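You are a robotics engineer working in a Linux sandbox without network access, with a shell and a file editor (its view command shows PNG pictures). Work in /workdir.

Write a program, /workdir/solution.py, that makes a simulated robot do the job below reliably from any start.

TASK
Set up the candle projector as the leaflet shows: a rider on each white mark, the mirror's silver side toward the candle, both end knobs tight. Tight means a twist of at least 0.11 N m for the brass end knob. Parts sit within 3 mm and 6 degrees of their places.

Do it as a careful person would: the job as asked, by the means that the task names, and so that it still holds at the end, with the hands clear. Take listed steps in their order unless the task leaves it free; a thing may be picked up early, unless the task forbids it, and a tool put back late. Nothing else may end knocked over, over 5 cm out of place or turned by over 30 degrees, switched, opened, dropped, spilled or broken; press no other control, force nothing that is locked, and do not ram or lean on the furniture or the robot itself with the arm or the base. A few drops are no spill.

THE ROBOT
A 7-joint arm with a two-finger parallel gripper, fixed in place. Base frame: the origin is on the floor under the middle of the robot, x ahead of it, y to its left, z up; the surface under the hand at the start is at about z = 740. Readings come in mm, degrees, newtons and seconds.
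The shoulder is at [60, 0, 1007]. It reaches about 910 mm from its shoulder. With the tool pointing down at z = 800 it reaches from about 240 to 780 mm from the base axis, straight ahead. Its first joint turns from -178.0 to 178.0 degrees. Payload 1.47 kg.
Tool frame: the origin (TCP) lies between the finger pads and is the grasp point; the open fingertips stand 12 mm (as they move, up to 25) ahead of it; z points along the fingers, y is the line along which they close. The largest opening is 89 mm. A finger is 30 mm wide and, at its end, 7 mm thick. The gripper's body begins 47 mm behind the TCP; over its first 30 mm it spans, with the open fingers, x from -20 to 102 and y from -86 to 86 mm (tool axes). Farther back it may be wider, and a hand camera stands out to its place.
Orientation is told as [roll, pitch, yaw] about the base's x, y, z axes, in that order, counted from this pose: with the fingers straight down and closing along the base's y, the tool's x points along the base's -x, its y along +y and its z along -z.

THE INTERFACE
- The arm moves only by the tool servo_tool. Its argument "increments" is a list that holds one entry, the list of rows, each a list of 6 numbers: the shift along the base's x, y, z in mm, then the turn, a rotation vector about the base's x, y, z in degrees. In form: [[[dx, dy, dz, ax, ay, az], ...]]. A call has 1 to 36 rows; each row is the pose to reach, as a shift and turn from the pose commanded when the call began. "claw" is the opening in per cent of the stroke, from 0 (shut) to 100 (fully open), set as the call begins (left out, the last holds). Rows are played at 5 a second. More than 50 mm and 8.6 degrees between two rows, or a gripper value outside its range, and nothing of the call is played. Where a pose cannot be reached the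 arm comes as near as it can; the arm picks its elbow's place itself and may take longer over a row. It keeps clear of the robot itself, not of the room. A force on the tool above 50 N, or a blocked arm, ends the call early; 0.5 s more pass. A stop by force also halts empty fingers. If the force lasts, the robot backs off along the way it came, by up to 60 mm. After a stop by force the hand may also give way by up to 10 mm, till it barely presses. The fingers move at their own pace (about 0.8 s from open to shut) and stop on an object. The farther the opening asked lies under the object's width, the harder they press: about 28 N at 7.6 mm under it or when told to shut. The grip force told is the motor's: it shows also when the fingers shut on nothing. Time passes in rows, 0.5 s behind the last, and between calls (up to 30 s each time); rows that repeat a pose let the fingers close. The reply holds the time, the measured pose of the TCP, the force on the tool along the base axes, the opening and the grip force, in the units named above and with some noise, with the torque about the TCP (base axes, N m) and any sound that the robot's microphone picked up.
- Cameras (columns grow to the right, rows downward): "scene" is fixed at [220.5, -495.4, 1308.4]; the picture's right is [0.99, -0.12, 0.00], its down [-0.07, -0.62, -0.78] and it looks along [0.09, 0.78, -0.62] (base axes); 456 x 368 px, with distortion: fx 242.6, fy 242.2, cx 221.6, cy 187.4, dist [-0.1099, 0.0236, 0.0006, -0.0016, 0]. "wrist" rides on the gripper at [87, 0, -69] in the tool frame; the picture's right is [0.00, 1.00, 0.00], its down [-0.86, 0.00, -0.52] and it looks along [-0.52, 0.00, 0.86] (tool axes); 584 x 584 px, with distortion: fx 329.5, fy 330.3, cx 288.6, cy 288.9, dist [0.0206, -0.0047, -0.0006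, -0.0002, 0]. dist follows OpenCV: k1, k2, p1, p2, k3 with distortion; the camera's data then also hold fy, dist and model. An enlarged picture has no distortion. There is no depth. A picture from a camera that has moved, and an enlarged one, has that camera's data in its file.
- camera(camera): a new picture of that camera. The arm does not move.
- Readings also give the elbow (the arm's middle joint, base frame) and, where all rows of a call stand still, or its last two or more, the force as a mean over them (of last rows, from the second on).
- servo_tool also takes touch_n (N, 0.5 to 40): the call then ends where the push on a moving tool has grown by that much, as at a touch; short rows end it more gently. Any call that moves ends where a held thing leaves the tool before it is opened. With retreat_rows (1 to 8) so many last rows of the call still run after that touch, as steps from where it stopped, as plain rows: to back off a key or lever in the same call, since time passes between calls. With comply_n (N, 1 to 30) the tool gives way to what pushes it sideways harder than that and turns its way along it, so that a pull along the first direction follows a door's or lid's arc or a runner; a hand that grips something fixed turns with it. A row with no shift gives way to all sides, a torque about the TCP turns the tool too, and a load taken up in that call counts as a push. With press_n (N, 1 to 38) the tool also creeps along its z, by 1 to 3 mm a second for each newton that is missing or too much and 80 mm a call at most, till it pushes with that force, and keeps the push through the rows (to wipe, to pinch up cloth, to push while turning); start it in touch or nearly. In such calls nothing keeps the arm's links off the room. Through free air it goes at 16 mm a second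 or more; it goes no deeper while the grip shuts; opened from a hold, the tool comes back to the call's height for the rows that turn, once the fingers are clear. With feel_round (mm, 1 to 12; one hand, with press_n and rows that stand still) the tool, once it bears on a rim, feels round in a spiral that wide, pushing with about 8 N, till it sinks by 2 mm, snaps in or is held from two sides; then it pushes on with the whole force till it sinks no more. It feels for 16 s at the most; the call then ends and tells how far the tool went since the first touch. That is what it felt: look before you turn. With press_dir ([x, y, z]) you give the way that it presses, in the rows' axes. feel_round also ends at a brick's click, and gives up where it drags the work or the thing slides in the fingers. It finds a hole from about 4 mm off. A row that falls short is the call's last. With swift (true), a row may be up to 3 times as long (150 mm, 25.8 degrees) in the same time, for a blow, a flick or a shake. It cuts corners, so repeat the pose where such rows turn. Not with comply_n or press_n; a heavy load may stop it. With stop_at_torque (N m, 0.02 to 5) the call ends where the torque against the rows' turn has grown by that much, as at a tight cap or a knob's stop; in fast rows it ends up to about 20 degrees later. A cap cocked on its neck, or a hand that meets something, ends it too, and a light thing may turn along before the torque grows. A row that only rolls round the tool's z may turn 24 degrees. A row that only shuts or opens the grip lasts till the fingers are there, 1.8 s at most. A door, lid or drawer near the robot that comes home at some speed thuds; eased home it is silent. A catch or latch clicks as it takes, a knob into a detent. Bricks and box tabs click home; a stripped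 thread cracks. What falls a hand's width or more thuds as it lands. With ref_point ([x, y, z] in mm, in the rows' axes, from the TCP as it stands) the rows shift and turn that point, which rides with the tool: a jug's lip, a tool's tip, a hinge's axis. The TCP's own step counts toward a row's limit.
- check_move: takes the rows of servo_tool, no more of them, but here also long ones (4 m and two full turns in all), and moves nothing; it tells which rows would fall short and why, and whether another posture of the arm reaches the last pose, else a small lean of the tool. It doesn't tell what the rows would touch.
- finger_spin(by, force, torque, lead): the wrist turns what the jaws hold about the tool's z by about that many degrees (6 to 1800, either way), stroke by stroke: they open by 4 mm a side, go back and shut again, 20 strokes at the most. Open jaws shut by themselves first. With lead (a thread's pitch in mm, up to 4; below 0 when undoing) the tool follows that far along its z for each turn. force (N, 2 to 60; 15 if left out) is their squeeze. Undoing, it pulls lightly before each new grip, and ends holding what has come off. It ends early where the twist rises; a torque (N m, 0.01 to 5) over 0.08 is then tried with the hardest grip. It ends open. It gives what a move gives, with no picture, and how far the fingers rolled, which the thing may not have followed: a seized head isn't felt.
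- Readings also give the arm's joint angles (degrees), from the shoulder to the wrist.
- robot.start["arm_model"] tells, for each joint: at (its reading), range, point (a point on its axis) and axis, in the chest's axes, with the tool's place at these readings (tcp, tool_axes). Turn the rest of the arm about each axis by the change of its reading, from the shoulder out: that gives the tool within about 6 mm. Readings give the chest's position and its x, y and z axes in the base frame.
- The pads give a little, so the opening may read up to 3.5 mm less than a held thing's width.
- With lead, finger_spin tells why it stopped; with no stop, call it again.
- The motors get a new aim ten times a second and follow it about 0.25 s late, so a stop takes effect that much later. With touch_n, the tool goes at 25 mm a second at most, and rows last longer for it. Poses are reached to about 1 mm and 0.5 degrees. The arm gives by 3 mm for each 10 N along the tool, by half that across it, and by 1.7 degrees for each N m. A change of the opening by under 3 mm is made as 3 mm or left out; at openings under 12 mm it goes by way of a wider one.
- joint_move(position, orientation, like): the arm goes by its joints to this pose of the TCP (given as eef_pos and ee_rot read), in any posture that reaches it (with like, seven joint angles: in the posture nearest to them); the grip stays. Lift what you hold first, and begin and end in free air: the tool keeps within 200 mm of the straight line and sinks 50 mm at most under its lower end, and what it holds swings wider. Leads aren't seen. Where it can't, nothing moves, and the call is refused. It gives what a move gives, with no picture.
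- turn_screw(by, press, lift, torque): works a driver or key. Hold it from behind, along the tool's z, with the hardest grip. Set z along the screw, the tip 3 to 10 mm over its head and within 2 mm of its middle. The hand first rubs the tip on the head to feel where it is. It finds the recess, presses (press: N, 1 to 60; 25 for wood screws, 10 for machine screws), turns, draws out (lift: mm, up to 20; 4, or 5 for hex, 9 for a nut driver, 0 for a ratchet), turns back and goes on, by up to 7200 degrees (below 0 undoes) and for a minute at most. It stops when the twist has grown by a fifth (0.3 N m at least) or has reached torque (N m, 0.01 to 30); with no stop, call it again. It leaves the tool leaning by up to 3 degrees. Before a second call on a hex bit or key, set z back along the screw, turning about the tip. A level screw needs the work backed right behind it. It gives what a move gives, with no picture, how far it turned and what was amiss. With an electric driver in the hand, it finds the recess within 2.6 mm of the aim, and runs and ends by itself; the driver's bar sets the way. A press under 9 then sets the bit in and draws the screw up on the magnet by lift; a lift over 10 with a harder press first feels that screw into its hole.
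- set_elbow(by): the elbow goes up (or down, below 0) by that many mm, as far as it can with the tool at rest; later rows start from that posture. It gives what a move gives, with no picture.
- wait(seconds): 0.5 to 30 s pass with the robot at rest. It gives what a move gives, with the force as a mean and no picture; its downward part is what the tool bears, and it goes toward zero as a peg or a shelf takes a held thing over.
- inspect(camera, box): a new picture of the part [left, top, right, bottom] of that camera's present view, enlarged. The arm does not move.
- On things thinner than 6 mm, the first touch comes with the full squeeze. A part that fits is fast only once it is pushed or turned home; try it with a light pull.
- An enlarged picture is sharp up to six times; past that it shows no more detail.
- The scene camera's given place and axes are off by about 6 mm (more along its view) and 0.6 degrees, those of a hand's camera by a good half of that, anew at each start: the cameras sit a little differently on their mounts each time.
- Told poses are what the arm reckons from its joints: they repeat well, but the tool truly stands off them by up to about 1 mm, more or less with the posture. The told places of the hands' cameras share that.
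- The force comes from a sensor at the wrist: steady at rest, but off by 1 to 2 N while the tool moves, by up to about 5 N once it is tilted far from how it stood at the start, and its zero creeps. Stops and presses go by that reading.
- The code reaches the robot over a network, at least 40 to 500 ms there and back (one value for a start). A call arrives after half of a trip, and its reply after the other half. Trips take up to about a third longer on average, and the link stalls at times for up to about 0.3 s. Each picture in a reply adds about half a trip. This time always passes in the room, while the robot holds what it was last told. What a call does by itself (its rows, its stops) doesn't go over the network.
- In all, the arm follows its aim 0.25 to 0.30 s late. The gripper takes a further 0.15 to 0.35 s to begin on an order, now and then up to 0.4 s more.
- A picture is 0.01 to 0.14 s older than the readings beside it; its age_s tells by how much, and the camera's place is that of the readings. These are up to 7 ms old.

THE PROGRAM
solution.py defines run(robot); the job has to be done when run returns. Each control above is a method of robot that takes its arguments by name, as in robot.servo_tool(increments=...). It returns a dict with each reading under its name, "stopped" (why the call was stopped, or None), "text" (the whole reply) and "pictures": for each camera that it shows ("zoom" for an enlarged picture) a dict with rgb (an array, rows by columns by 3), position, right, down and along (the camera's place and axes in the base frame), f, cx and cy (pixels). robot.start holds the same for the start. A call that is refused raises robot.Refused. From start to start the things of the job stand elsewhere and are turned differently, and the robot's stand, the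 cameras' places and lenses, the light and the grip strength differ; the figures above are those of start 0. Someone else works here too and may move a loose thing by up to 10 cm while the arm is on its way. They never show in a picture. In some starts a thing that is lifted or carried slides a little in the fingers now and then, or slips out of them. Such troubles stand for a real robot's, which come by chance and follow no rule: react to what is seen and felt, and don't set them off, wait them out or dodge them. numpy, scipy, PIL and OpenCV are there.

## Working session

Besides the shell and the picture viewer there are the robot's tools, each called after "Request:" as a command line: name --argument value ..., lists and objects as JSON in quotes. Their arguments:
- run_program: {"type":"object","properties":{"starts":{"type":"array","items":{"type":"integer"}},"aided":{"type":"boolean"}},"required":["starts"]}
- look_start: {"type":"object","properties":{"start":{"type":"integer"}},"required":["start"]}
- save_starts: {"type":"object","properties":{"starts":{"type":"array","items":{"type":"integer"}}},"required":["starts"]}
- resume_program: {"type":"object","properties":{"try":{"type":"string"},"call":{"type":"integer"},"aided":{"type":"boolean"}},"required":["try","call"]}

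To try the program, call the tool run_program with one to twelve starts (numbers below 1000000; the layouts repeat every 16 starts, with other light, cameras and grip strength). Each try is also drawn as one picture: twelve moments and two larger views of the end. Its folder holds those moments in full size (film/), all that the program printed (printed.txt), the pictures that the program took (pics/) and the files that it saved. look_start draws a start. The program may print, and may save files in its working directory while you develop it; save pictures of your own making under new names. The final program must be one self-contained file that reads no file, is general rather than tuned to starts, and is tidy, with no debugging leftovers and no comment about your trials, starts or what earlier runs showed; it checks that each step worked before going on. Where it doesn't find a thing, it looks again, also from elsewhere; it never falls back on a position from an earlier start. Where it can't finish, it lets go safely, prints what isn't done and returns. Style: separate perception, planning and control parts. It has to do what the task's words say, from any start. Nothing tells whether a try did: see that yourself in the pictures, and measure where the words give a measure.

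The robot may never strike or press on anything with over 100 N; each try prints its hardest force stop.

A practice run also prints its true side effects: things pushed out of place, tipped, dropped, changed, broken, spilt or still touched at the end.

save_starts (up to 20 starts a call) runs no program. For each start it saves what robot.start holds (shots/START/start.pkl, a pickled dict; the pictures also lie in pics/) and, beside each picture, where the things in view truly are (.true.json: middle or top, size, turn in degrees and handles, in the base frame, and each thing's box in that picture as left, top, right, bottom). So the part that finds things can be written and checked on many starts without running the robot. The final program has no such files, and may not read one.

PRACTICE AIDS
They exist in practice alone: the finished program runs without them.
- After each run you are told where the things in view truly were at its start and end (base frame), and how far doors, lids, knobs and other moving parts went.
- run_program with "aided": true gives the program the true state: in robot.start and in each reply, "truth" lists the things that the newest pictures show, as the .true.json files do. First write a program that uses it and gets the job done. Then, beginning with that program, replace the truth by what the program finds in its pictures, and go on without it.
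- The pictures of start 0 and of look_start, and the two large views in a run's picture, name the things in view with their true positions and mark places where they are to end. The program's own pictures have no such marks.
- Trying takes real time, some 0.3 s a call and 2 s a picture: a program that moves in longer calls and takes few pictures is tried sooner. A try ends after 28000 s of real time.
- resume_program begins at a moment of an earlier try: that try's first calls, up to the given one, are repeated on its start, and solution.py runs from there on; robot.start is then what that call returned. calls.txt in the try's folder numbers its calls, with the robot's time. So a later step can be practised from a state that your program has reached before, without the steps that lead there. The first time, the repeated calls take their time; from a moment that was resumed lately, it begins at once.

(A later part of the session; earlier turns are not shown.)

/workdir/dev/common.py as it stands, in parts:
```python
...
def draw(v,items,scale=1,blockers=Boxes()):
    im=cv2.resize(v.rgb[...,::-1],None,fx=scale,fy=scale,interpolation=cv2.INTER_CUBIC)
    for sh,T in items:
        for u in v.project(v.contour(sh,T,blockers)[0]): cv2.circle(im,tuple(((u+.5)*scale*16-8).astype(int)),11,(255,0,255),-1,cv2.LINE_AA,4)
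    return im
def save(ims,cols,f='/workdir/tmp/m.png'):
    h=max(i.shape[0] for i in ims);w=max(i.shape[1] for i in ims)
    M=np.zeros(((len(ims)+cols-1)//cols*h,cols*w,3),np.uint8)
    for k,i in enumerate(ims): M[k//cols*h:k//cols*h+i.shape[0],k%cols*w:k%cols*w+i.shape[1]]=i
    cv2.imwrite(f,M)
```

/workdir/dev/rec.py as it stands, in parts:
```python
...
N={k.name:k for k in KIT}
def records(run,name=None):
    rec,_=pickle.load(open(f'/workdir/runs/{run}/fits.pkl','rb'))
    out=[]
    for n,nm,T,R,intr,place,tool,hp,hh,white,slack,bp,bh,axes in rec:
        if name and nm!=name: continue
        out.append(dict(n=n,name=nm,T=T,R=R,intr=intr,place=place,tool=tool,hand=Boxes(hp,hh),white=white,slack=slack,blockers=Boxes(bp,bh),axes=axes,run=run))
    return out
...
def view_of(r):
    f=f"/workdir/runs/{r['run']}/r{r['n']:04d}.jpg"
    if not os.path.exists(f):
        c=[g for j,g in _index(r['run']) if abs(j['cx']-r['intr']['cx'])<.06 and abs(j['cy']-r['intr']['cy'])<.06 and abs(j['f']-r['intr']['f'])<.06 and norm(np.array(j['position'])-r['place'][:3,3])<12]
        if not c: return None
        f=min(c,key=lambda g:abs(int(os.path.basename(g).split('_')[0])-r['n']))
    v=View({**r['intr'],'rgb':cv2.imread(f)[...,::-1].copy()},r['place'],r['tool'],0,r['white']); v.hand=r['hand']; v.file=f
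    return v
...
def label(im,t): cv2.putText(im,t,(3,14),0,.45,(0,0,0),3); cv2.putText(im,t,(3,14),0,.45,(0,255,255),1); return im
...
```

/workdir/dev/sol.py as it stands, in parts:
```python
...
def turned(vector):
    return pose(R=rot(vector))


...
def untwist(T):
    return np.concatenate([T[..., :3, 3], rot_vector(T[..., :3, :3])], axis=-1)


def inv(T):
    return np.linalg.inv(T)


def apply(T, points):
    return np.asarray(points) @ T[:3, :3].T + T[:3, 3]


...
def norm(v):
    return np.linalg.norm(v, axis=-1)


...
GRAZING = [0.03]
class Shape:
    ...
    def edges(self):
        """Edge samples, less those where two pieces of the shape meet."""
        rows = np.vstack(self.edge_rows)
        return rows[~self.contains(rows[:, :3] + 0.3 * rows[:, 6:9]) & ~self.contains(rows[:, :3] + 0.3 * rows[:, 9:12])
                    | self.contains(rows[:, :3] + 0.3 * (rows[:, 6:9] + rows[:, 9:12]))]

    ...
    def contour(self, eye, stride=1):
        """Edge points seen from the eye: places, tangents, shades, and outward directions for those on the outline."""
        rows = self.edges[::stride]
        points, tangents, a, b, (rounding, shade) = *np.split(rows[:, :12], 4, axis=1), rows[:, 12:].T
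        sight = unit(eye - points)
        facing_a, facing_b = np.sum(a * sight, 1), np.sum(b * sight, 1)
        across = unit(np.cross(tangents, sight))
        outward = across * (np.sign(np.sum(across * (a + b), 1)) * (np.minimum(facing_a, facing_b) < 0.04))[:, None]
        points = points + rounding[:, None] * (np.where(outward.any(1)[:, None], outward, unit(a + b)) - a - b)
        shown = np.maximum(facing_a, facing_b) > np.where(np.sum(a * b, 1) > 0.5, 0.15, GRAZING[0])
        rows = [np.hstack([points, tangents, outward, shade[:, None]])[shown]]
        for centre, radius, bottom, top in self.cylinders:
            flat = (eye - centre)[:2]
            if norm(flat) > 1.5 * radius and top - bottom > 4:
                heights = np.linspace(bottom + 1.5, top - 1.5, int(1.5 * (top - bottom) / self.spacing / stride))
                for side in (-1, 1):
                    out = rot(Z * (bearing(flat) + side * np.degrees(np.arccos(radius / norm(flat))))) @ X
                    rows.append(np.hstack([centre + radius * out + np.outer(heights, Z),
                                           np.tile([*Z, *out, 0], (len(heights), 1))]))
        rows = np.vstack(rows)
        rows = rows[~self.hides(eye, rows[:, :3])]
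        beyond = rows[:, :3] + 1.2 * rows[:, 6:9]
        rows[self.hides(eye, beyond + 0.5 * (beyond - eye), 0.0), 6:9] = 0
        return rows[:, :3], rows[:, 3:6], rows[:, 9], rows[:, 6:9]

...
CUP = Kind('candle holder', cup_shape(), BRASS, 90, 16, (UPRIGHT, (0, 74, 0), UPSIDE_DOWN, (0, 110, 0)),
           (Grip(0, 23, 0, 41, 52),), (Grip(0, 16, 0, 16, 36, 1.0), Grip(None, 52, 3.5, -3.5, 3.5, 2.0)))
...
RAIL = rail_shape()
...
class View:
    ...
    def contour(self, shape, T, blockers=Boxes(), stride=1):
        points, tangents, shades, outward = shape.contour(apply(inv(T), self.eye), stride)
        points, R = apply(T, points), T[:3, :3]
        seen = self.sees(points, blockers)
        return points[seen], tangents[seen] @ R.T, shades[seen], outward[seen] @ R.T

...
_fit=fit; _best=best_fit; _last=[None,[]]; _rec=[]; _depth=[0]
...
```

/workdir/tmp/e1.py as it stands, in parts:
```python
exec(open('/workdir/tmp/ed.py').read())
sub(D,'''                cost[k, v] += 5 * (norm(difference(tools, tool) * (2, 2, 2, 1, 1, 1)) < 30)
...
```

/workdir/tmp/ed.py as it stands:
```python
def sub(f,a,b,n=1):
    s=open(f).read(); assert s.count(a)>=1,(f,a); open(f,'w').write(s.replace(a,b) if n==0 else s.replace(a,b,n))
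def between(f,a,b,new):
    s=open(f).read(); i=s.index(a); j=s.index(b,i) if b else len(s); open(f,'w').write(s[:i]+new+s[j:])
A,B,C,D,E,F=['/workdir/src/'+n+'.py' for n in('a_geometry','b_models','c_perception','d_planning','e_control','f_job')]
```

```bash
cd /workdir/tmp/scratch; export OMP_NUM_THREADS=1 OPENBLAS_NUM_THREADS=1; cat > /workdir/dev/t21.py <<'E'
from rec import *
import sol
from collections import defaultdict
out=defaultdict(list)
for run in sys.argv[1:]:
  last=None
  for r in records(run):
    if run.endswith('50') and 690<r['n']<1440: continue
    if last is None or last[0]!=r['n']: last=(r['n'],view_of(r))
    v=last[1]; sh=RAIL if r['name']=='rail' else N[r['name']].shape; res=[]
    for g in (0.15,0.03):
        GRAZING[0]=g
        res.append(sol._fit(sh,r['R'],[v],r['slack'],2.5,r['blockers'],r['axes']))
    (A,a),(B,b)=res
    d=norm(apply(A,sh.edges[::10,:3])-apply(B,sh.edges[::10,:3])).max()
    out[r['name']].append((a,b,d))
    if (d>0.8 or b<a-0.1) and a>0.5: print(run[4:],r['n'],r['name'],round(a,2),round(b,2),round(d,2),untwist(inv(A)@B),flush=True)
for k,x in out.items():
    x=np.array(x); print(k,len(x),x.mean(0),np.percentile(x[:,2],[50,90,99]))
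E
(QUIET=1 python /workdir/dev/t21.py 030_start40 030_start42 030_start43 030_start45 030_start46 > a.txt &  QUIET=1 python /workdir/dev/t21.py 030_start47 030_start48 030_start49 030_start50 030_start53 > b.txt; wait); cat a.txt b.txt
```

```text
start40 454 slotted holder 1.0 0.96 1.33 [-1.32  0.01  0.11  0.    1.46 -0.  ]
start40 769 rider 0.93 0.88 0.86 [-0.15  0.5   0.38  0.52  0.06  0.21]
start42 303 rail 0.89 0.94 0.85 [-0.83  0.05  0.01  0.    0.    0.01]
start42 435 rider 1.0 0.89 0.28 [-0.11 -0.11  0.03 -0.18  0.21 -0.18]
start42 454 slotted holder 0.96 0.85 1.06 [-0.99 -0.03 -0.29  0.01  1.02  0.03]
start42 538 rail 0.96 0.82 0.21 [ 0.13  0.1  -0.04  0.    0.    0.01]
start42 666 mirror 0.95 0.98 1.95 [-1.1   0.12 -1.46 -0.07  1.11  0.12]
start42 669 mirror 0.98 0.98 1.99 [-0.56  0.16 -1.82 -0.08  0.67  0.09]
start42 674 mirror 0.94 0.96 1.43 [-0.61  0.15 -1.19 -0.07  0.66  0.1 ]
start42 834 rail 0.98 0.88 0.19 [ 0.09  0.09 -0.06  0.    0.    0.01]
start43 81 rail 0.89 0.94 0.93 [ 0.52  0.3  -0.04 -0.01 -0.    0.1 ]
start43 84 rail 0.89 0.94 0.86 [ 0.6   0.22 -0.07 -0.01 -0.    0.08]
start46 260 rider 0.9 0.86 3.48 [ 2.13 -0.06  1.95  0.04 -3.    0.01]
start46 300 rider 0.99 0.85 0.29 [ 0.2  -0.01  0.14 -0.01 -0.27 -0.02]
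start46 386 rail 0.94 0.8 0.02 [-0.    0.01  0.   -0.   -0.   -0.  ]
start46 390 rail 0.84 0.68 0.69 [ 0.67  0.06 -0.01  0.    0.   -0.01]
start46 413 slotted holder 0.95 0.88 5.29 [-4.82 -0.22  2.06  0.09  4.79  0.04]
start46 443 rider 0.86 0.73 0.05 [ 0.01 -0.02 -0.01 -0.    0.02 -0.03]
start46 453 rider 0.86 0.71 0.12 [ 0.01 -0.05 -0.   -0.01  0.   -0.15]
start46 463 rider 0.88 0.74 0.06 [ 0.03 -0.02 -0.   -0.   -0.01 -0.05]
start46 596 mirror 0.98 0.99 1.89 [-1.02  0.18 -1.47  0.    1.2   0.06]
start46 599 mirror 0.95 0.98 1.97 [-1.19  0.15 -1.45 -0.02  1.37  0.03]
start46 604 mirror 0.95 0.98 2.05 [-1.49  0.16 -1.26 -0.03  1.56  0.06]
start46 604 slotted holder 0.53 0.6 0.86 [-0.84 -0.02  0.   -0.    0.02 -0.07]
start46 612 mirror 0.95 0.98 2.26 [-1.74  0.15 -1.27 -0.05  1.79  0.03]
start46 612 slotted holder 0.53 0.66 0.94 [-0.91 -0.06  0.   -0.   -0.02 -0.04]
start46 619 mirror 0.93 0.97 2.31 [-1.95  0.16 -1.06 -0.04  1.91  0.06]
start46 619 slotted holder 0.57 0.54 0.86 [-0.78 -0.04 -0.   -0.   -0.03  0.1 ]
start46 625 mirror 0.93 0.69 0.35 [ 0.3  -0.02 -0.14 -0.03 -0.23 -0.02]
start46 625 slotted holder 0.53 0.63 0.87 [-0.78 -0.04  0.01 -0.   -0.07  0.05]
start46 766 rail 0.95 0.84 0.15 [ 0.07  0.05 -0.04  0.    0.    0.01]
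start46 797 slotted holder 0.55 0.68 1.22 [ 1.02  0.01 -0.03 -0.01  0.13 -0.15]
end knob 87 [0.96 0.97 0.03] [0.02 0.07 0.14]
rail 149 [0.88 0.88 0.06] [0.   0.18 0.86]
rider 251 [0.92 0.92 0.07] [0.   0.23 0.77]
slotted holder 218 [0.92 0.92 0.08] [0.01 0.05 1.19]
candle holder 69 [0.89 0.89 0.06] [0.02 0.24 0.3 ]
mirror 33 [0.98 0.98 0.52] [0.   1.99 2.3 ]
candle 33 [0.93 0.93 0.02] [0.01 0.03 0.09]
green condenser 30 [0.93 0.93 0.  ] [0. 0. 0.]
arrow slide 30 [0.95 0.95 0.  ] [0. 0. 0.]
red objective 30 [0.95 0.95 0.  ] [0. 0. 0.]
white screen 30 [0.85 0.85 0.  ] [0. 0. 0.]
start48 485 rider 0.7 0.84 0.92 [-0.05 -0.85  0.   -0.01  0.08 -0.2 ]
start48 569 rider 0.81 0.63 0.05 [-0.03 -0.01  0.   -0.01  0.   -0.04]
start49 80 rail 0.83 0.95 0.8 [ 0.44  0.27 -0.03 -0.   -0.    0.08]
start50 169 rail 1.0 0.89 0.02 [-0.02 -0.   -0.    0.    0.   -0.  ]
start50 338 rider 1.0 0.89 0.23 [ 0.17 -0.02  0.06 -0.05 -0.25  0.02]
start50 516 rider 0.96 0.79 0.13 [ 0.04 -0.07  0.   -0.05 -0.06  0.1 ]
start50 519 rider 1.0 0.81 0.1 [ 0.06 -0.02  0.   -0.01 -0.07  0.07]
start50 665 red objective 1.0 0.98 1.67 [ 0.86 -0.04 -1.35  0.04 -1.03  0.05]
start50 669 red objective 0.98 0.98 1.91 [ 1.4  -0.1  -1.2   0.04 -1.44  0.03]
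start50 672 red objective 0.98 0.98 2.18 [ 1.85 -0.07 -1.01  0.06 -1.79  0.03]
start50 672 slotted holder 0.52 0.6 0.93 [-0.82 -0.01 -0.   -0.   -0.09  0.05]
start50 679 red objective 0.98 0.97 2.5 [ 2.26 -0.05 -0.92  0.04 -2.17 -0.  ]
start50 687 red objective 0.98 0.68 0.2 [ 0.18  0.03 -0.04  0.01 -0.17 -0.02]
start50 1474 slotted holder 0.92 0.6 0.01 [ 0.    0.01 -0.    0.   -0.   -0.  ]
start50 1479 slotted holder 0.83 0.64 0.95 [ 0.    0.93  0.   -0.01  0.    0.02]
start50 1488 slotted holder 0.93 0.64 0.02 [ 0.01 -0.02 -0.   -0.01  0.    0.01]
start50 1496 white screen 0.85 0.89 3.01 [ 0.01 -2.91  0.05  0.07 -0.   -0.06]
end knob 82 [0.94 0.94 0.03] [0.02 0.06 0.27]
rail 149 [0.89 0.89 0.04] [0.   0.12 0.6 ]
rider 264 [0.92 0.92 0.06] [0.01 0.16 0.66]
slotted holder 211 [0.93 0.93 0.04] [0.01 0.05 0.58]
candle holder 99 [0.91 0.91 0.09] [0.02 0.24 0.26]
mirror 30 [0.98 0.98 0.02] [0.   0.   0.28]
candle 30 [0.93 0.93 0.01] [0.01 0.02 0.04]
green condenser 30 [0.95 0.95 0.  ] [0. 0. 0.]
arrow slide 30 [0.95 0.95 0.02] [0.   0.   0.36]
red objective 36 [0.96 0.95 0.26] [0.   1.04 2.39]
white screen 31 [0.86 0.86 0.12] [0.   0.07 2.26]
```

```bash
cd /workdir/tmp/scratch; export OMP_NUM_THREADS=1 OPENBLAS_NUM_THREADS=1; cat > /workdir/dev/t22.py <<'E'
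from rec import *
import sol
ims=[]
for a in sys.argv[1:]:
    s,n,name=a.split(':')
    r=[r for r in records(f'030_start{s}') if r['n']==int(n) and name in r['name']][0]
    v=view_of(r); sh=RAIL if r['name']=='rail' else N[r['name']].shape
    for g in (0.15,0.03):
        GRAZING[0]=g
        T,sup=sol._fit(sh,r['R'],[v],r['slack'],2.5,r['blockers'],r['axes'])
        im=cv2.resize(draw(v,[(sh,T)],1,r['blockers']),(480,480),interpolation=cv2.INTER_AREA)
        ims.append(label(im,f'{a} {g} {sup:.2f}'))
save(ims,4)
E
QUIET=1 python /workdir/dev/t22.py 46:413:holder 46:260:rider 50:1496:screen 50:1479:holder 42:454:holder 48:569:rider
```

```text
(no output)
```

View /workdir/tmp/m.png

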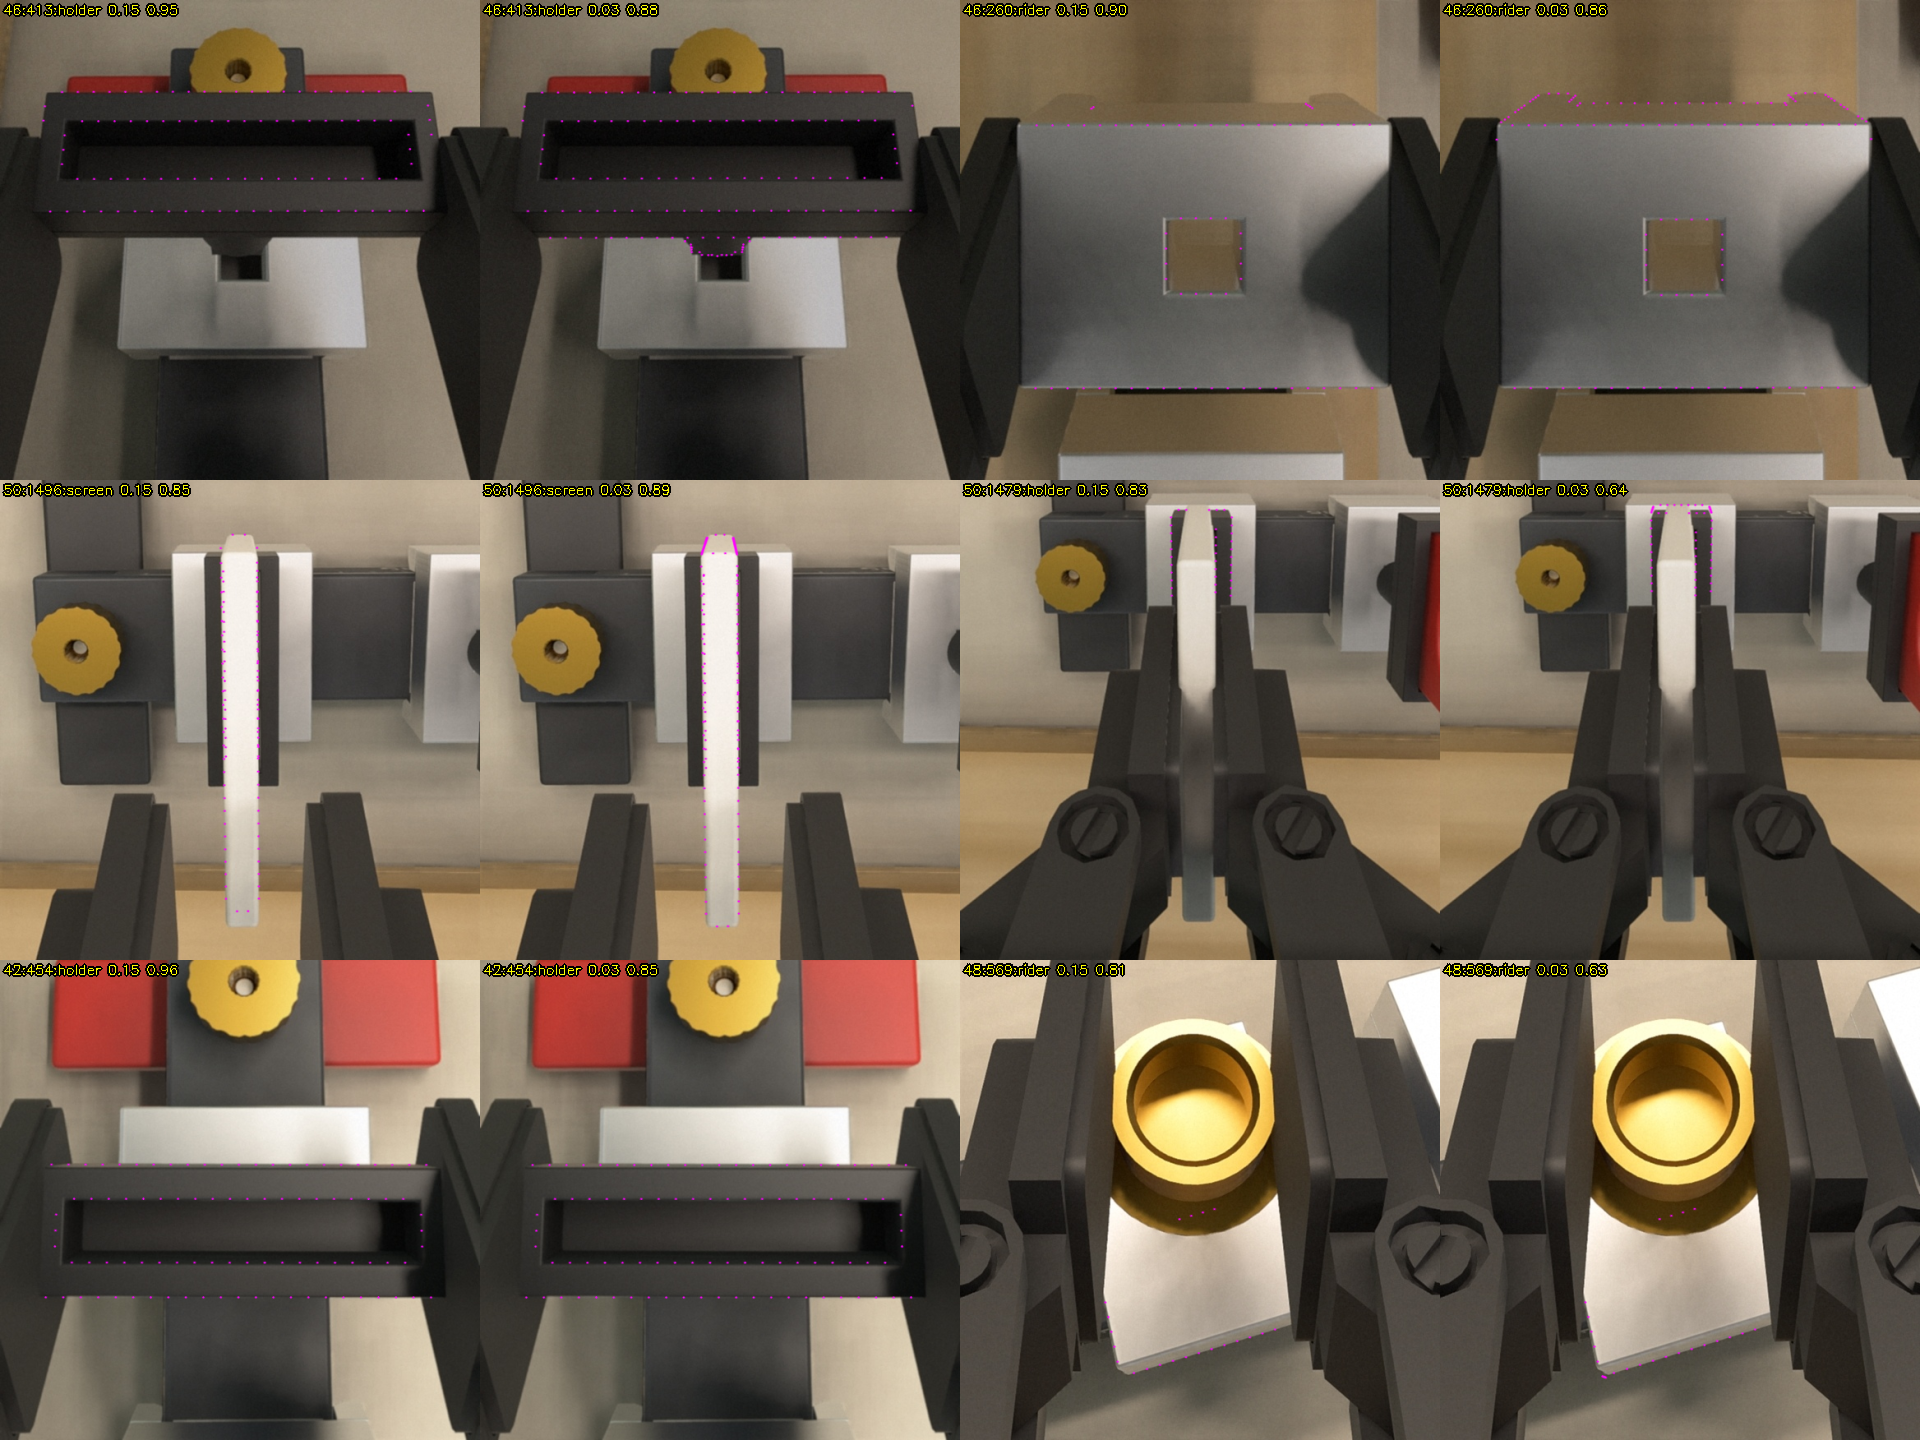

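```bash
cd /workdir; export OMP_NUM_THREADS=1 OPENBLAS_NUM_THREADS=1; python - <<'E'
exec(open('/workdir/tmp/ed.py').read())
sub(B,"""        shown = np.maximum(facing_a, facing_b) > np.where(np.sum(a * b, 1) > 0.5, 0.15, GRAZING[0])
""","""        shown = np.maximum(facing_a, facing_b) > np.where(np.sum(a * b, 1) > 0.5, 0.15, GRAZING[0])
        shown &= norm(np.cross(tangents, sight)) > 0.15
""")
E
cat src/[a-z]_*.py tmp/dbg.py > dev/sol.py; cd tmp/scratch; (QUIET=1 python /workdir/dev/t21.py 030_start40 030_start42 030_start43 030_start45 030_start46 > a.txt &  QUIET=1 python /workdir/dev/t21.py 030_start47 030_start48 030_start49 030_start50 030_start53 > b.txt; wait); cat a.txt b.txt | grep -v mirror
```

```text
start40 454 slotted holder 1.0 0.96 1.33 [-1.32  0.01  0.11  0.    1.46 -0.  ]
start40 769 rider 0.93 0.88 0.86 [-0.15  0.5   0.38  0.52  0.06  0.21]
start42 303 rail 0.89 0.94 0.85 [-0.83  0.05  0.01  0.    0.    0.01]
start42 454 slotted holder 0.96 0.85 1.06 [-0.99 -0.03 -0.29  0.01  1.02  0.03]
start42 538 rail 0.96 0.82 0.21 [ 0.13  0.1  -0.04  0.    0.    0.01]
start43 81 rail 0.89 0.94 0.93 [ 0.52  0.3  -0.04 -0.01 -0.    0.1 ]
start43 84 rail 0.89 0.94 0.86 [ 0.6   0.22 -0.07 -0.01 -0.    0.08]
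start46 260 rider 0.9 0.86 3.48 [ 2.13 -0.06  1.95  0.04 -3.    0.01]
start46 300 rider 0.99 0.85 0.29 [ 0.2  -0.01  0.14 -0.01 -0.27 -0.02]
start46 386 rail 0.94 0.8 0.02 [-0.    0.01  0.   -0.   -0.   -0.  ]
start46 390 rail 0.84 0.68 0.69 [ 0.67  0.06 -0.01  0.    0.   -0.01]
start46 413 slotted holder 0.95 0.88 5.29 [-4.82 -0.22  2.06  0.09  4.79  0.04]
start46 443 rider 0.86 0.73 0.16 [-0.04 -0.05 -0.   -0.    0.04 -0.17]
start46 453 rider 0.86 0.73 0.07 [ 0.01 -0.02 -0.   -0.    0.01 -0.08]
start46 463 rider 0.88 0.77 0.08 [ 0.04 -0.02 -0.01 -0.01 -0.02 -0.05]
start46 604 slotted holder 0.53 0.6 0.86 [-0.84 -0.02  0.   -0.    0.02 -0.07]
start46 612 slotted holder 0.53 0.66 0.94 [-0.91 -0.06  0.   -0.   -0.02 -0.04]
start46 619 slotted holder 0.57 0.54 0.86 [-0.78 -0.04 -0.   -0.   -0.03  0.1 ]
start46 625 slotted holder 0.53 0.63 0.87 [-0.78 -0.04  0.01 -0.   -0.07  0.05]
start46 766 rail 0.95 0.84 0.15 [ 0.07  0.05 -0.04  0.    0.    0.01]
start46 797 slotted holder 0.55 0.68 1.22 [ 1.02  0.01 -0.03 -0.01  0.13 -0.15]
end knob 87 [0.96 0.97 0.03] [0.02 0.07 0.14]
rail 149 [0.88 0.88 0.06] [0.   0.18 0.86]
rider 251 [0.92 0.92 0.06] [0.   0.16 0.75]
slotted holder 218 [0.92 0.92 0.08] [0.01 0.05 1.19]
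candle holder 69 [0.89 0.89 0.06] [0.02 0.24 0.3 ]
candle 33 [0.93 0.93 0.02] [0.01 0.03 0.09]
green condenser 30 [0.93 0.93 0.  ] [0. 0. 0.]
arrow slide 30 [0.95 0.95 0.  ] [0. 0. 0.]
red objective 30 [0.95 0.95 0.  ] [0. 0. 0.]
white screen 30 [0.85 0.85 0.  ] [0. 0. 0.]
start49 80 rail 0.83 0.95 0.8 [ 0.44  0.27 -0.03 -0.   -0.    0.08]
start50 169 rail 1.0 0.89 0.02 [-0.02 -0.   -0.    0.    0.   -0.  ]
start50 338 rider 1.0 0.89 0.26 [ 0.18 -0.04  0.06 -0.08 -0.26  0.03]
start50 516 rider 0.96 0.82 0.08 [ 0.02 -0.03 -0.01 -0.03 -0.04  0.08]
start50 519 rider 1.0 0.82 0.07 [ 0.04 -0.01  0.   -0.01 -0.05  0.06]
start50 665 red objective 1.0 0.98 1.67 [ 0.86 -0.04 -1.35  0.04 -1.03  0.05]
start50 669 red objective 0.98 0.98 1.91 [ 1.4  -0.1  -1.2   0.04 -1.44  0.03]
start50 672 red objective 0.98 0.98 2.18 [ 1.85 -0.07 -1.01  0.06 -1.79  0.03]
start50 672 slotted holder 0.52 0.6 0.93 [-0.82 -0.01 -0.   -0.   -0.09  0.05]
start50 679 red objective 0.98 0.97 2.5 [ 2.26 -0.05 -0.92  0.04 -2.17 -0.  ]
start50 687 red objective 0.98 0.68 0.2 [ 0.18  0.03 -0.04  0.01 -0.17 -0.02]
start50 1474 slotted holder 0.92 0.77 0.01 [ 0.    0.01  0.    0.    0.   -0.01]
start50 1479 slotted holder 0.83 0.71 0.95 [ 0.    0.93  0.   -0.01 -0.    0.03]
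start50 1488 slotted holder 0.93 0.74 0.02 [ 0.01 -0.02 -0.   -0.01  0.    0.01]
end knob 82 [0.94 0.94 0.03] [0.02 0.06 0.27]
rail 149 [0.89 0.89 0.04] [0.   0.12 0.6 ]
rider 264 [0.92 0.92 0.04] [0.01 0.16 0.62]
slotted holder 211 [0.93 0.93 0.04] [0.01 0.05 0.58]
candle holder 99 [0.91 0.91 0.09] [0.02 0.24 0.26]
candle 30 [0.93 0.93 0.01] [0.01 0.02 0.04]
green condenser 30 [0.95 0.95 0.  ] [0. 0. 0.]
arrow slide 30 [0.95 0.95 0.02] [0.   0.   0.38]
red objective 36 [0.96 0.95 0.26] [0.   1.06 2.39]
white screen 31 [0.86 0.86 0.02] [0.   0.01 0.41]
```

```bash
cd /workdir; sed -n '/^\[441 /,/^\[6[0-2][0-9] /p' runs/030_start48/log.txt | grep -v settle | cut -c1-170 | head -90
```

```text
[441 946s] TROUBLE the candle holder slipped out of the fingers
[441 946s] == the candle holder on mark 2
[461 976s] seek candle holder 5 True [406. 283. 776.] [-0.96 -0.    0.27]
[461 976s] plan candle holder [405.56 283.39 775.58] tilt 14.2 w 23 
[465 985s]    fit candle holder 0.87 [ 0.61 -0.1   0.19 -0.09  0.03  1.12] x8
[471 996s]    fit candle holder 0.95 [ 0.39  0.24  0.13 -0.11 -0.64  0.1 ] 
[471 996s]    fit candle holder 0.97 [ 0.03  0.    0.07 -0.19 -0.01 14.94] x7
[474 1003s]    fit candle holder 0.92 [-0.01 -0.02  0.07 -0.01  0.04  0.  ] 
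[474 1003s]    fit candle holder 0.94 [ 0.01 -0.01  0.02  0.02  0.1  45.  ] x7
[474 1003s]    fit rider 0.73 [ 0.02  0.15  0.   -0.   -0.    0.21] 
[477 1006s]    fit candle holder 0.95 [-0.03  0.01 -0.03 -0.   -0.03 -0.  ] 
[477 1006s]    fit candle holder 0.97 [ 0.03 -0.01  0.07 -0.02  0.   15.  ] x7
[477 1006s]    fit rider 0.83 [ 0.12  0.08  0.01 -0.    0.    0.35] 
[481 1012s] insert the candle holder on mark 2 (0, 0) 4 15.84 [-0.21  0.06  0.    0.12  0.38  0.02] [-0.2  0.4  0.9]
[485 1015s]    fit candle holder 0.96 [-0.06  0.   -0.03 -0.01  0.09  0.  ] 
[485 1015s]    fit candle holder 0.96 [-0.   -0.   -0.01 -0.01  0.01  0.  ] x7
[485 1015s]    fit rider 0.70 [ 0.   -0.38 -0.    0.01  0.   -0.06] 
[487 1018s] insert the candle holder on mark 2 (0, 0) 4 15.89 [-0.64  0.07 -0.   -0.14 -0.13 -0.15] [-0.1  0.2  0.8]
[492 1022s]    fit candle holder 0.96 [ 0.   -0.01 -0.05  0.   -0.02  0.  ] 
[492 1022s]    fit candle holder 0.96 [-0.   -0.   -0.01 -0.    0.    0.  ] x7
[492 1022s]    fit rider 0.76 [-0.01  0.52  0.   -0.01 -0.    0.28] 
[494 1025s] insert the candle holder on mark 2 (1, 0) 4 16.62 [-0.98  0.91  0.    0.16  0.31  0.25] [-0.7  0.3  0.6]
[500 1030s]    fit candle holder 0.95 [ 0.02  0.01  0.01 -0.   -0.03  0.  ] 
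[500 1030s]    fit candle holder 0.96 [ 0.  0.  0.  0. -0.  0.] x7
[500 1030s]    fit rider 0.70 [ 0.   -0.38 -0.    0.01  0.   -0.21] 
[502 1033s] insert the candle holder on mark 2 (-1, 0) 4 15.94 [-0.03  0.21  0.    0.02 -0.13 -0.06] [-0.4 -0.2  0.3]
[507 1037s]    fit candle holder 0.97 [ 0.03 -0.    0.06  0.   -0.04  0.  ] 
[507 1037s]    fit candle holder 0.97 [ 0.    0.    0.01  0.   -0.    0.  ] x7
[507 1037s]    fit rider 0.70 [ 0.   -0.06  0.    0.    0.   -0.14] 
[510 1041s] insert the candle holder on mark 2 (2, 0) 4 16.62 [-0.95  1.44  0.   -0.43  0.15 -0.1 ] [-0.3  0.1  0.6]
[514 1044s]    fit candle holder 0.97 [-0.01 -0.01 -0.05 -0.   -0.03 -0.  ] 
[514 1044s]    fit candle holder 0.97 [-0.   -0.   -0.01 -0.01  0.   -0.  ] x7
[514 1044s]    fit rider 0.71 [ 0.   -0.12 -0.    0.    0.   -0.04] 
[516 1047s] insert the candle holder on mark 2 (-2, 0) 4 16.68 [ 1.15 -1.32  0.    0.09 -0.12 -0.24] [-0.4  0.1  0.4]
[522 1052s]    fit candle holder 0.97 [ 0.01 -0.   -0.01 -0.   -0.01 -0.  ] 
[522 1052s]    fit candle holder 0.97 [-0. -0. -0. -0. -0. -0.] x7
[522 1052s]    fit rider 0.70 [-0.    0.03  0.   -0.    0.   -0.1 ] 
[524 1055s] insert the candle holder on mark 2 (0, 1) 4 16.08 [-0.36 -0.69  0.    0.13 -0.21  0.09] [-0.8  0.   0.4]
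[528 1058s]    fit candle holder 0.95 [ 0.03  0.    0.02 -0.   -0.04 -0.  ] 
[528 1058s]    fit candle holder 0.96 [-0.01  0.   -0.03 -0.03  0.16 45.  ] x7
[528 1058s]    fit rider 0.70 [-0.    0.06  0.   -0.   -0.    0.03] 
[530 1062s] insert the candle holder on mark 2 (0, -1) 4 16.15 [-0.   -0.02  0.    0.12 -0.21  0.12] [-0.7  0.2  0.5]
[535 1066s]    fit candle holder 0.95 [ 0.01 -0.01  0.11 -0.01 -0.08 -0.  ] 
[535 1066s]    fit candle holder 0.96 [-0.01 -0.01 -0.03 -0.03  0.06 15.  ] x7
[535 1066s]    fit rider 0.80 [-0.39 -0.08 -0.01 -0.   -0.   -0.05] 
[537 1070s] insert the candle holder on mark 2 (3, 0) 4 16.64 [-1.69  2.15  0.   -0.09 -0.29 -0.18] [-0.7  0.   0.2]
[541 1073s]    fit candle holder 0.95 [ 0.24  0.01  0.11 -0.01 -0.62 -0.01] 
[541 1073s]    fit candle holder 0.96 [ 0.03 -0.01  0.03 -0.17 -0.01 15.  ] x7
[541 1073s]    fit rider 0.88 [ 0.02  0.23 -0.02 -0.01  0.01  0.03] 
[543 1076s] insert the candle holder on mark 2 (-3, 0) 4 16.74 [ 0.89 -1.96  0.   -0.09  0.11 -0.02] [-0.7  0.1  0.6]
[547 1079s]    fit candle holder 0.96 [-0.    0.    0.02  0.   -0.04 -0.  ] 
[547 1079s]    fit candle holder 0.98 [-0.01  0.   -0.02 -0.03  0.17 45.  ] x7
[547 1079s]    fit rider 0.80 [-0.56  0.07  0.    0.   -0.01 -0.13] 
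[550 1086s] insert the candle holder on mark 2 (1.4, 1) 4 16.82 [-1.82  0.84  0.   -0.26  0.1   0.01] [-0.4  0.   0.8]
[554 1089s]    fit candle holder 0.98 [-0.   -0.   -0.1   0.   -0.04 -0.  ] 
[554 1089s]    fit candle holder 0.98 [-0.   -0.   -0.01  0.    0.   -0.  ] x7
[554 1089s]    fit rider 0.83 [-0.47 -0.52 -0.    0.01 -0.01 -0.04] 
[556 1092s] insert the candle holder on mark 2 (-1.4, -1) 4 16.62 [ 1.17 -1.18  0.    0.15 -0.26 -0.05] [-0.6  0.6  0.7]
[562 1097s]    fit candle holder 0.98 [ 0.05 -0.   -0.02 -0.01 -0.14 -0.01] 
[562 1097s]    fit candle holder 0.98 [ 0.   -0.   -0.   -0.01 -0.01 -0.01] x7
[562 1097s]    fit rider 0.75 [-0.16 -0.16 -0.    0.   -0.   -0.05] 
[565 1101s] insert the candle holder on mark 2 (1.4, -1) 4 16.63 [ 0.17  1.38  0.   -0.01 -0.07  0.06] [-0.8 -0.3  1.1]
[569 1104s]    fit candle holder 0.98 [ 0.08  0.    0.03  0.   -0.17 -0.  ] 
[569 1104s]    fit candle holder 0.98 [ 0.01  0.    0.01  0.   -0.01 -0.  ] x7
[569 1104s]    fit rider 0.81 [-0.17  0.16  0.   -0.   -0.   -0.05] 
[571 1107s] insert the candle holder on mark 2 (-1.4, 1) 4 16.7 [-0.35 -1.93  0.    0.11  0.22 -0.1 ] [-0.9  0.3  1. ]
[572 1108s] TROUBLE the candle holder does not go in
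[572 1108s] == the candle holder on mark 2
[576 1119s]    fit candle holder 0.96 [ 0.12  0.01 -0.13 -0.01 -0.4  -0.01] 
[576 1119s]    fit candle holder 0.96 [ 0.   -0.   -0.01 -0.   -0.02 -0.01] x7
[587 1148s]    fit rail 0.90 [ 0.14  0.16 -0.07 -0.   -0.    0.04] 
[591 1162s]    fit rail 0.89 [ 0.23 -0.34 -0.02 -0.    0.    0.06] 
[596 1168s]    fit rail 1.00 [-0.29 -0.17  0.01  0.    0.    0.01] 
[596 1168s]    fit rider 0.96 [ 1.    0.66 -0.3  -0.27  0.15 -0.08] 
[596 1168s] placed the rider on mark 2 0.96 [ 0.08 -0.27 -0.92] [-0.23 -0.17 -0.05]
[596 1168s] plan candle holder [438.84 342.74 790.25] tilt 0.0 w 23 
[600 1177s]    fit candle holder 0.90 [ 0.42  0.27  0.17 -0.07  0.05 10.18] x8
```

```bash
cd /workdir/tmp/scratch; export OMP_NUM_THREADS=1 OPENBLAS_NUM_THREADS=1; cat > /workdir/dev/t23.py <<'E'
from rec import *
import sol
for run in sys.argv[1:]:
  seen=set()
  for r in records(run,'candle holder'):
    if r['slack'][5]!=8 or r['slack'][1]!=0.5 or r['n'] in seen: continue
    seen.add(r['n']); v=view_of(r)
    if len(seen)>7: break
    st=r['R']@turned(np.outer(np.arange(0,90,15),Z))
    res=[sol._fit(CUP.shape,T,[v],r['slack'],2.0,axes=r['axes']) for T in st]
    pts=[(apply(inv(T),v.contour(CUP.shape,T)[0])[:,2]<16).sum() for T,_ in res]
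    print(run[4:],r['n'],np.array([s for _,s in res]),np.array([untwist(inv(r['R'])@T)[5] for T,_ in res]).round(),pts[0],len(v.contour(CUP.shape,res[0][0])[0]))
E
QUIET=1 python /workdir/dev/t23.py 030_start40 030_start42 030_start43 030_start45 030_start46 030_start47 030_start48 030_start49 030_start50 030_start53
```

```text
start40 471 [0.77 0.74 0.75 0.78 0.83 0.78] [-1. 15. 30. 46. 61. 74.] 20 157
start40 474 [0.83 0.78 0.77 0.77 0.74 0.81] [-0. 14. 30. 45. 60. 76.] 20 154
start40 477 [0.89 0.84 0.82 0.79 0.78 0.81] [-0. 15. 30. 45. 60. 76.] 20 154
start42 496 [0.97 0.96 0.98 0.98 0.97 0.96] [-0. 15. 30. 45. 60. 75.] 0 132
start42 499 [0.98 0.97 0.96 0.95 0.96 0.98] [-0. 15. 30. 45. 60. 75.] 0 132
start42 503 [0.96 0.97 0.96 0.95 0.95 0.96] [-0. 15. 30. 45. 60. 75.] 0 132
start42 509 [0.95 0.95 0.95 0.97 0.96 0.95] [-0. 15. 30. 45. 60. 75.] 0 135
start42 517 [0.94 0.94 0.95 0.95 0.94 0.94] [-0. 15. 30. 45. 60. 75.] 0 135
start42 522 [0.96 0.95 0.97 0.95 0.96 0.95] [ 0. 15. 30. 45. 60. 75.] 0 132
start42 552 [0.86 0.85 0.93 0.93 0.88 0.84] [-0. 15. 31. 38. 60. 76.] 16 152
start43 448 [0.71 0.72 0.73 0.74 0.8  0.8 ] [ 0. 15. 30. 45. 61. 73.] 20 149
start43 451 [0.88 0.81 0.8  0.78 0.79 0.79] [ 0. 14. 30. 45. 60. 76.] 16 148
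start43 454 [0.89 0.79 0.8  0.79 0.78 0.82] [-0. 14. 30. 45. 60. 77.] 16 147
start45 410 [0.8  0.81 0.8  0.91 0.87 0.79] [-0. 15. 31. 48. 59. 75.] 20 158
start45 413 [0.93 0.91 0.8  0.84 0.81 0.85] [ 1. 11. 30. 45. 60. 75.] 16 148
start45 416 [0.94 0.84 0.81 0.8  0.84 0.82] [ 0. 14. 30. 45. 60. 76.] 16 149
start46 480 [0.79 0.81 0.81 0.83 0.91 0.81] [-0. 15. 30. 47. 60. 74.] 18 146
start46 483 [0.93 0.86 0.86 0.84 0.85 0.91] [-0. 15. 30. 45. 60. 77.] 18 147
start46 486 [0.92 0.86 0.85 0.82 0.85 0.91] [-0. 15. 31. 45. 59. 77.] 19 148
start47 484 [0.85 0.78 0.77 0.76 0.76 0.82] [-2. 15. 30. 45. 59. 78.] 20 152
start47 517 [0.91 0.91 0.81 0.77 0.79 0.84] [-0.  8. 30. 45. 60. 77.] 18 163
start47 568 [0.8  0.8  0.91 0.95 0.83 0.79] [-0. 16. 35. 38. 58. 75.] 18 155
start47 571 [0.94 0.9  0.85 0.8  0.81 0.89] [-0. 14. 29. 44. 60. 78.] 24 163
start47 574 [0.95 0.88 0.82 0.81 0.82 0.89] [-0. 14. 29. 45. 59. 77.] 24 163
start48 439 [0.74 0.82 0.85 0.8  0.77 0.74] [-0. 17. 31. 43. 61. 75.] 20 157
start48 471 [0.96 0.97 0.94 0.95 0.95 0.97] [-0. 15. 30. 45. 60. 75.] 0 146
start48 474 [0.93 0.91 0.93 0.93 0.93 0.92] [ 0. 15. 30. 45. 60. 75.] 0 144
start48 477 [0.94 0.97 0.95 0.95 0.95 0.96] [ 0. 15. 30. 45. 60. 75.] 0 144
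start48 485 [0.95 0.94 0.95 0.94 0.95 0.94] [ 0. 15. 30. 45. 60. 75.] 0 145
start48 492 [0.96 0.92 0.95 0.93 0.96 0.93] [-0. 15. 30. 45. 60. 75.] 0 145
start48 500 [0.96 0.95 0.96 0.96 0.95 0.95] [ 0. 15. 30. 45. 60. 75.] 0 145
start49 442 [0.81 0.82 0.8  0.81 0.9  0.89] [ 1. 14. 30. 45. 66. 70.] 19 155
start49 445 [0.9  0.82 0.82 0.8  0.79 0.82] [ 0. 14. 29. 45. 60. 75.] 16 152
start49 448 [0.91 0.82 0.83 0.79 0.83 0.8 ] [ 0. 15. 29. 45. 60. 75.] 16 152
start50 440 [0.77 0.83 0.87 0.77 0.79 0.77] [ 0. 17. 26. 44. 60. 75.] 18 148
start50 443 [0.87 0.9  0.83 0.83 0.82 0.84] [ 2. 12. 29. 45. 59. 74.] 19 149
start50 446 [0.92 0.9  0.84 0.83 0.81 0.86] [-0. 14. 29. 45. 60. 76.] 18 149
start53 435 [0.77 0.71 0.77 0.79 0.83 0.77] [ 0. 16. 29. 48. 59. 75.] 20 158
start53 438 [0.87 0.81 0.81 0.81 0.81 0.85] [ 0. 14. 30. 46. 59. 76.] 21 157
start53 441 [0.9  0.88 0.82 0.83 0.85 0.82] [-0. 14. 30. 46. 59. 76.] 21 157
```

```bash
cd /workdir; sed -n '/^\[5[01][0-9] /p' runs/030_start42/log.txt | grep -v settle | cut -c1-170 | head -40; awk '$1>=512 && $1<=522' runs/030_start42/arm.txt | cut -c1-420; echo; sed -n '/^\[4[89][0-9] /p' runs/030_start53/log.txt | grep -v settle | cut -c1-170 | head -40; awk '$1>=483 && $1<=490' runs/030_start53/arm.txt | cut -c1-420; echo;  sed -n '/^\[\([0-9]\|[0-9][0-9]\|1[01][0-9]\) /p' runs/030_start42/log.txt | grep -v settle | cut -c1-170 | head -40;
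```

```text
[503 1211s]    fit candle holder 0.96 [ 0.01  0.01  0.04  0.01 -0.01  0.  ] 
[503 1211s]    fit candle holder 0.97 [-0.   -0.01  0.01 -0.01  0.02 15.  ] x7
[503 1211s]    fit rider 0.79 [-0.21 -0.16  0.01  0.01 -0.01 -0.13] 
[505 1216s] insert the candle holder on mark 2 (0, 0) 4 15.37 [-0.63 -0.07  0.   -0.29 -0.04 -0.06] [ 0.3 -1.   0.2]
[509 1221s]    fit candle holder 0.96 [-0.02  0.01  0.01  0.    0.01 -0.  ] 
[509 1221s]    fit candle holder 0.97 [ 0.01  0.01 -0.02  0.01 -0.01 15.  ] x7
[509 1221s]    fit rider 0.75 [-0.11 -0.11  0.01  0.01 -0.   -0.02] 
[513 1227s] insert the candle holder on mark 2 (0, 0) 4 16.56 [ 0.43 -0.01  0.   -0.19 -0.39 -0.06] [ 0.4 -0.7  0.5]
[517 1231s]    fit candle holder 0.94 [-0.15 -0.    0.07  0.02  0.21 -0.01] 
[517 1231s]    fit candle holder 0.95 [-0.01  0.01 -0.01  0.13  0.05 29.99] x7
[517 1231s]    fit rider 0.88 [-0.17  0.09  0.    0.   -0.01  0.47] 
[519 1235s] TROUBLE the arm was stopped while it held the candle holder
[519 1235s] == the candle holder on mark 2
512 servo (1, [-0.5, -0.0, 0.7, -0.1, 0.1, 0.1])  [307.6, 674.7, 863.3] [-0.6, 59.2, -150.3] F [0.3, -0.9, -0.6] T [0.08, 0.0, 0.08] w 22.1 q [88, 67, -1, 52, 108, -49, -76] 
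513 servo (18, [0.0, 0.0, -27.0, 0.0, -0.0, 0.0]) {'touch_n': 4.0} [307.9, 674.7, 860.9] [-0.6, 59.2, -150.3] F [0.4, -0.7, 0.5] T [0.09, -0.03, 0.08] w 22.1 q [88, 67, -1, 52, 108, -49, -76] ["stopped in row 5: the force on the tool changed by as much as was asked; the commanded pose now lies on the row's line, as far along as the tool got"]
514 servo (1, [0.0, 0.0, 3.4, 0.0, 0.0, 0.0])  [307.8, 674.6, 863.6] [-0.6, 59.1, -150.4] F [0.3, -0.8, -0.9] T [0.09, -0.03, 0.07] w 22.1 q [88, 67, 0, 52, 108, -49, -76] 
515 servo (1, [0.4, -0.0, 2.0, -0.2, -0.4, -0.1])  [307.7, 674.5, 865.9] [0.0, 59.6, -149.8] F [0.4, -1.0, -0.7] T [0.09, -0.01, 0.09] w 22.1 q [89, 67, -1, 52, 108, -50, -76] 
516 wait  {'seconds': 0.5} [307.8, 674.6, 866.1] [0.0, 59.6, -149.9] F [0.1, -0.8, -0.8] T [0.09, -0.04, 0.06] w 22.1 q [89, 67, -1, 52, 108, -50, -76] 
518 servo (4, [-2.1, 5.4, -3.0, -0.1, 0.2, -29.5])  [308.1, 673.9, 866.0] [0.4, 59.5, -153.4] F [0.2, -0.6, -0.5] T [0.04, 0.02, 0.05] w 22.1 q [85, 78, 15, 29, 101, -61, -87] ['out of reach, approached as far as the arm can: row 1 (row 1: the arm is stretched; short by 2.0 mm and 4.0 degrees)']
519 wait  {'seconds': 1.0} [308.1, 673.9, 865.7] [0.4, 59.5, -153.4] F [0.1, -0.7, -0.6] T [0.06, -0.01, 0.05] w 22.1 q [85, 78, 14, 30, 101, -61, -87] 
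520 servo (22, [-157.9, -55.1, -10.1, -0.1, 0.2, 101.3])  [150.0, 619.1, 855.2] [0.2, 59.3, -52.2] F [0.5, -1.0, -0.9] T [0.08, 0.02, -0.03] w 22.1 q [10, 66, 69, 119, -7, 6, -73] 
521 wait  {'seconds': 0.5} [149.9, 619.1, 855.5] [0.2, 59.3, -52.2] F [0.2, -1.1, -0.7] T [0.07, -0.01, -0.07] w 22.1 q [10, 66, 70, 119, -7, 6, -73] 

[480 961s]    fit slotted holder 0.97 [ 0.24 -0.14  0.47 -0.16  0.09 -0.24] 
[480 961s] placed the slotted holder on mark 3 0.97 [0.13 0.24 0.47] [-0.08 -0.16 -0.24]
[480 961s] == the slotted holder on mark 4
[480 961s] plan slotted holder [ 577.06 -222.09  766.21] tilt 0.06 w 58 
[485 968s]    fit slotted holder 0.95 [-0.08  0.01 -0.27 -0.19  0.31  0.03] 
[488 974s] TROUBLE the fingers met something near the slotted holder
[488 974s] == the slotted holder on mark 4
[488 974s] plan slotted holder [305.95 -92.27 766.54] tilt 10.06 w 58 
[493 980s]    fit slotted holder 0.94 [-0.48  0.09 -0.11  0.08  0.42 -0.12] 
[499 990s]    fit slotted holder 0.94 [-0.08  0.4  -0.12 -0.26 -0.08  0.14] 
483 servo (1, [0.0, 0.0, -1.1, -0.0, -0.0, 0.0]) {'touch_n': 6.0} [577.0, -222.3, 840.4] [-0.2, 0.0, -128.5] F [-0.2, 0.4, -0.5] T [-0.04, -0.02, -0.01] w 70.3 q [-23, 26, 0, 104, 0, 50, -75] 
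484 wait  {'seconds': 0.5} [577.0, -222.3, 840.4] [-0.2, 0.0, -128.5] F [-0.2, 0.4, -0.6] T [-0.04, -0.03, -0.01] w 70.3 q [-23, 26, 0, 104, 0, 50, -75] 
486 servo (4, [0.2, 0.2, -25.3, -0.2, 0.3, 0.0]) {'touch_n': 4.0} [577.3, -221.9, 815.3] [0.0, -0.4, -128.5] F [0.0, 0.4, -1.3] T [-0.04, 0.01, 0.0] w 70.3 q [-23, 28, 0, 105, 0, 47, -74] 
487 servo (10, [-0.2, -0.1, -30.0, 0.0, -0.0, -0.0]) {'touch_n': 3.0} [577.2, -222.1, 786.6] [0.1, -0.4, -128.5] F [-0.4, 0.1, -0.1] T [0.0, -0.05, 0.0] w 70.3 q [-23, 31, 0, 106, 0, 43, -74] ["stopped in row 10: the force on the tool changed by as much as was asked; the commanded pose now lies on the row's line, as far along as the tool got"]
488 servo (6, [0.2, 0.2, 53.5, 0.2, 0.2, 0.0])  [577.5, -222.1, 840.7] [-0.5, -0.2, -128.5] F [-0.2, 0.1, -0.7] T [0.01, -0.03, -0.01] w 70.3 q [-23, 26, 0, 103, 0, 51, -75] 
489 servo (1, [0.0, 0.0, 16.5, 0.0, 0.0, 0.0])  [577.4, -222.0, 857.1] [-0.5, -0.2, -128.5] F [-0.1, 0.0, -0.5] T [0.0, -0.03, 0.0] w 70.3 q [-23, 25, 0, 103, 0, 53, -75] 
490 joint   [316.7, -93.3, 858.3] [0.1, -10.2, 172.1] F [0.1, 0.2, -0.7] T [-0.02, 0.04, 0.01] w 70.3 q [-19, -21, 0, 156, -2, 56, -9] 

[68 99s] survey [] [395.21 606.18 740.52   0.05   0.   -44.88]
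[68 99s] == the knob at the red foot
[68 99s] plan end knob [ 61.56 646.12 773.28] tilt 20.0 w 26 
[72 137s]    fit end knob 0.91 [ 0.24 -0.17 -0.01  0.06  0.12  0.  ] x2
[78 149s]    fit end knob 0.97 [-0.5   0.37  0.41  0.03  0.49  0.01] 
[78 149s] TROUBLE the end knob cannot be set in as it is held
[78 149s] == the knob at the red foot
[81 157s]    fit end knob 0.96 [-0.1   0.1   0.08  0.01 -0.01  0.  ] 
[85 165s] plan end knob [  4.4  702.49 773.32] tilt 20.01 w 26 
[90 178s]    fit end knob 0.92 [ 0.46 -0.45 -0.02  0.05  0.08  0.  ] 
[96 189s]    fit end knob 0.99 [-0.42  0.37  0.43  0.03  0.42  0.01] 
[96 189s] TROUBLE the end knob cannot be set in as it is held
[96 189s] == the knob at the red foot
[99 198s]    fit end knob 0.98 [-0.41  0.17  1.85 -0.    1.89 -0.  ] 
[112 223s]    fit rail 0.93 [ 0.4  -0.09 -0.13 -0.01 -0.01  0.05] 
[116 228s]    fit rail 0.90 [-1.17  0.29 -0.06 -0.01  0.01 -0.07] 
[116 228s] plan end knob [463.66 299.59 773.19] tilt 20.0 w 26 
```

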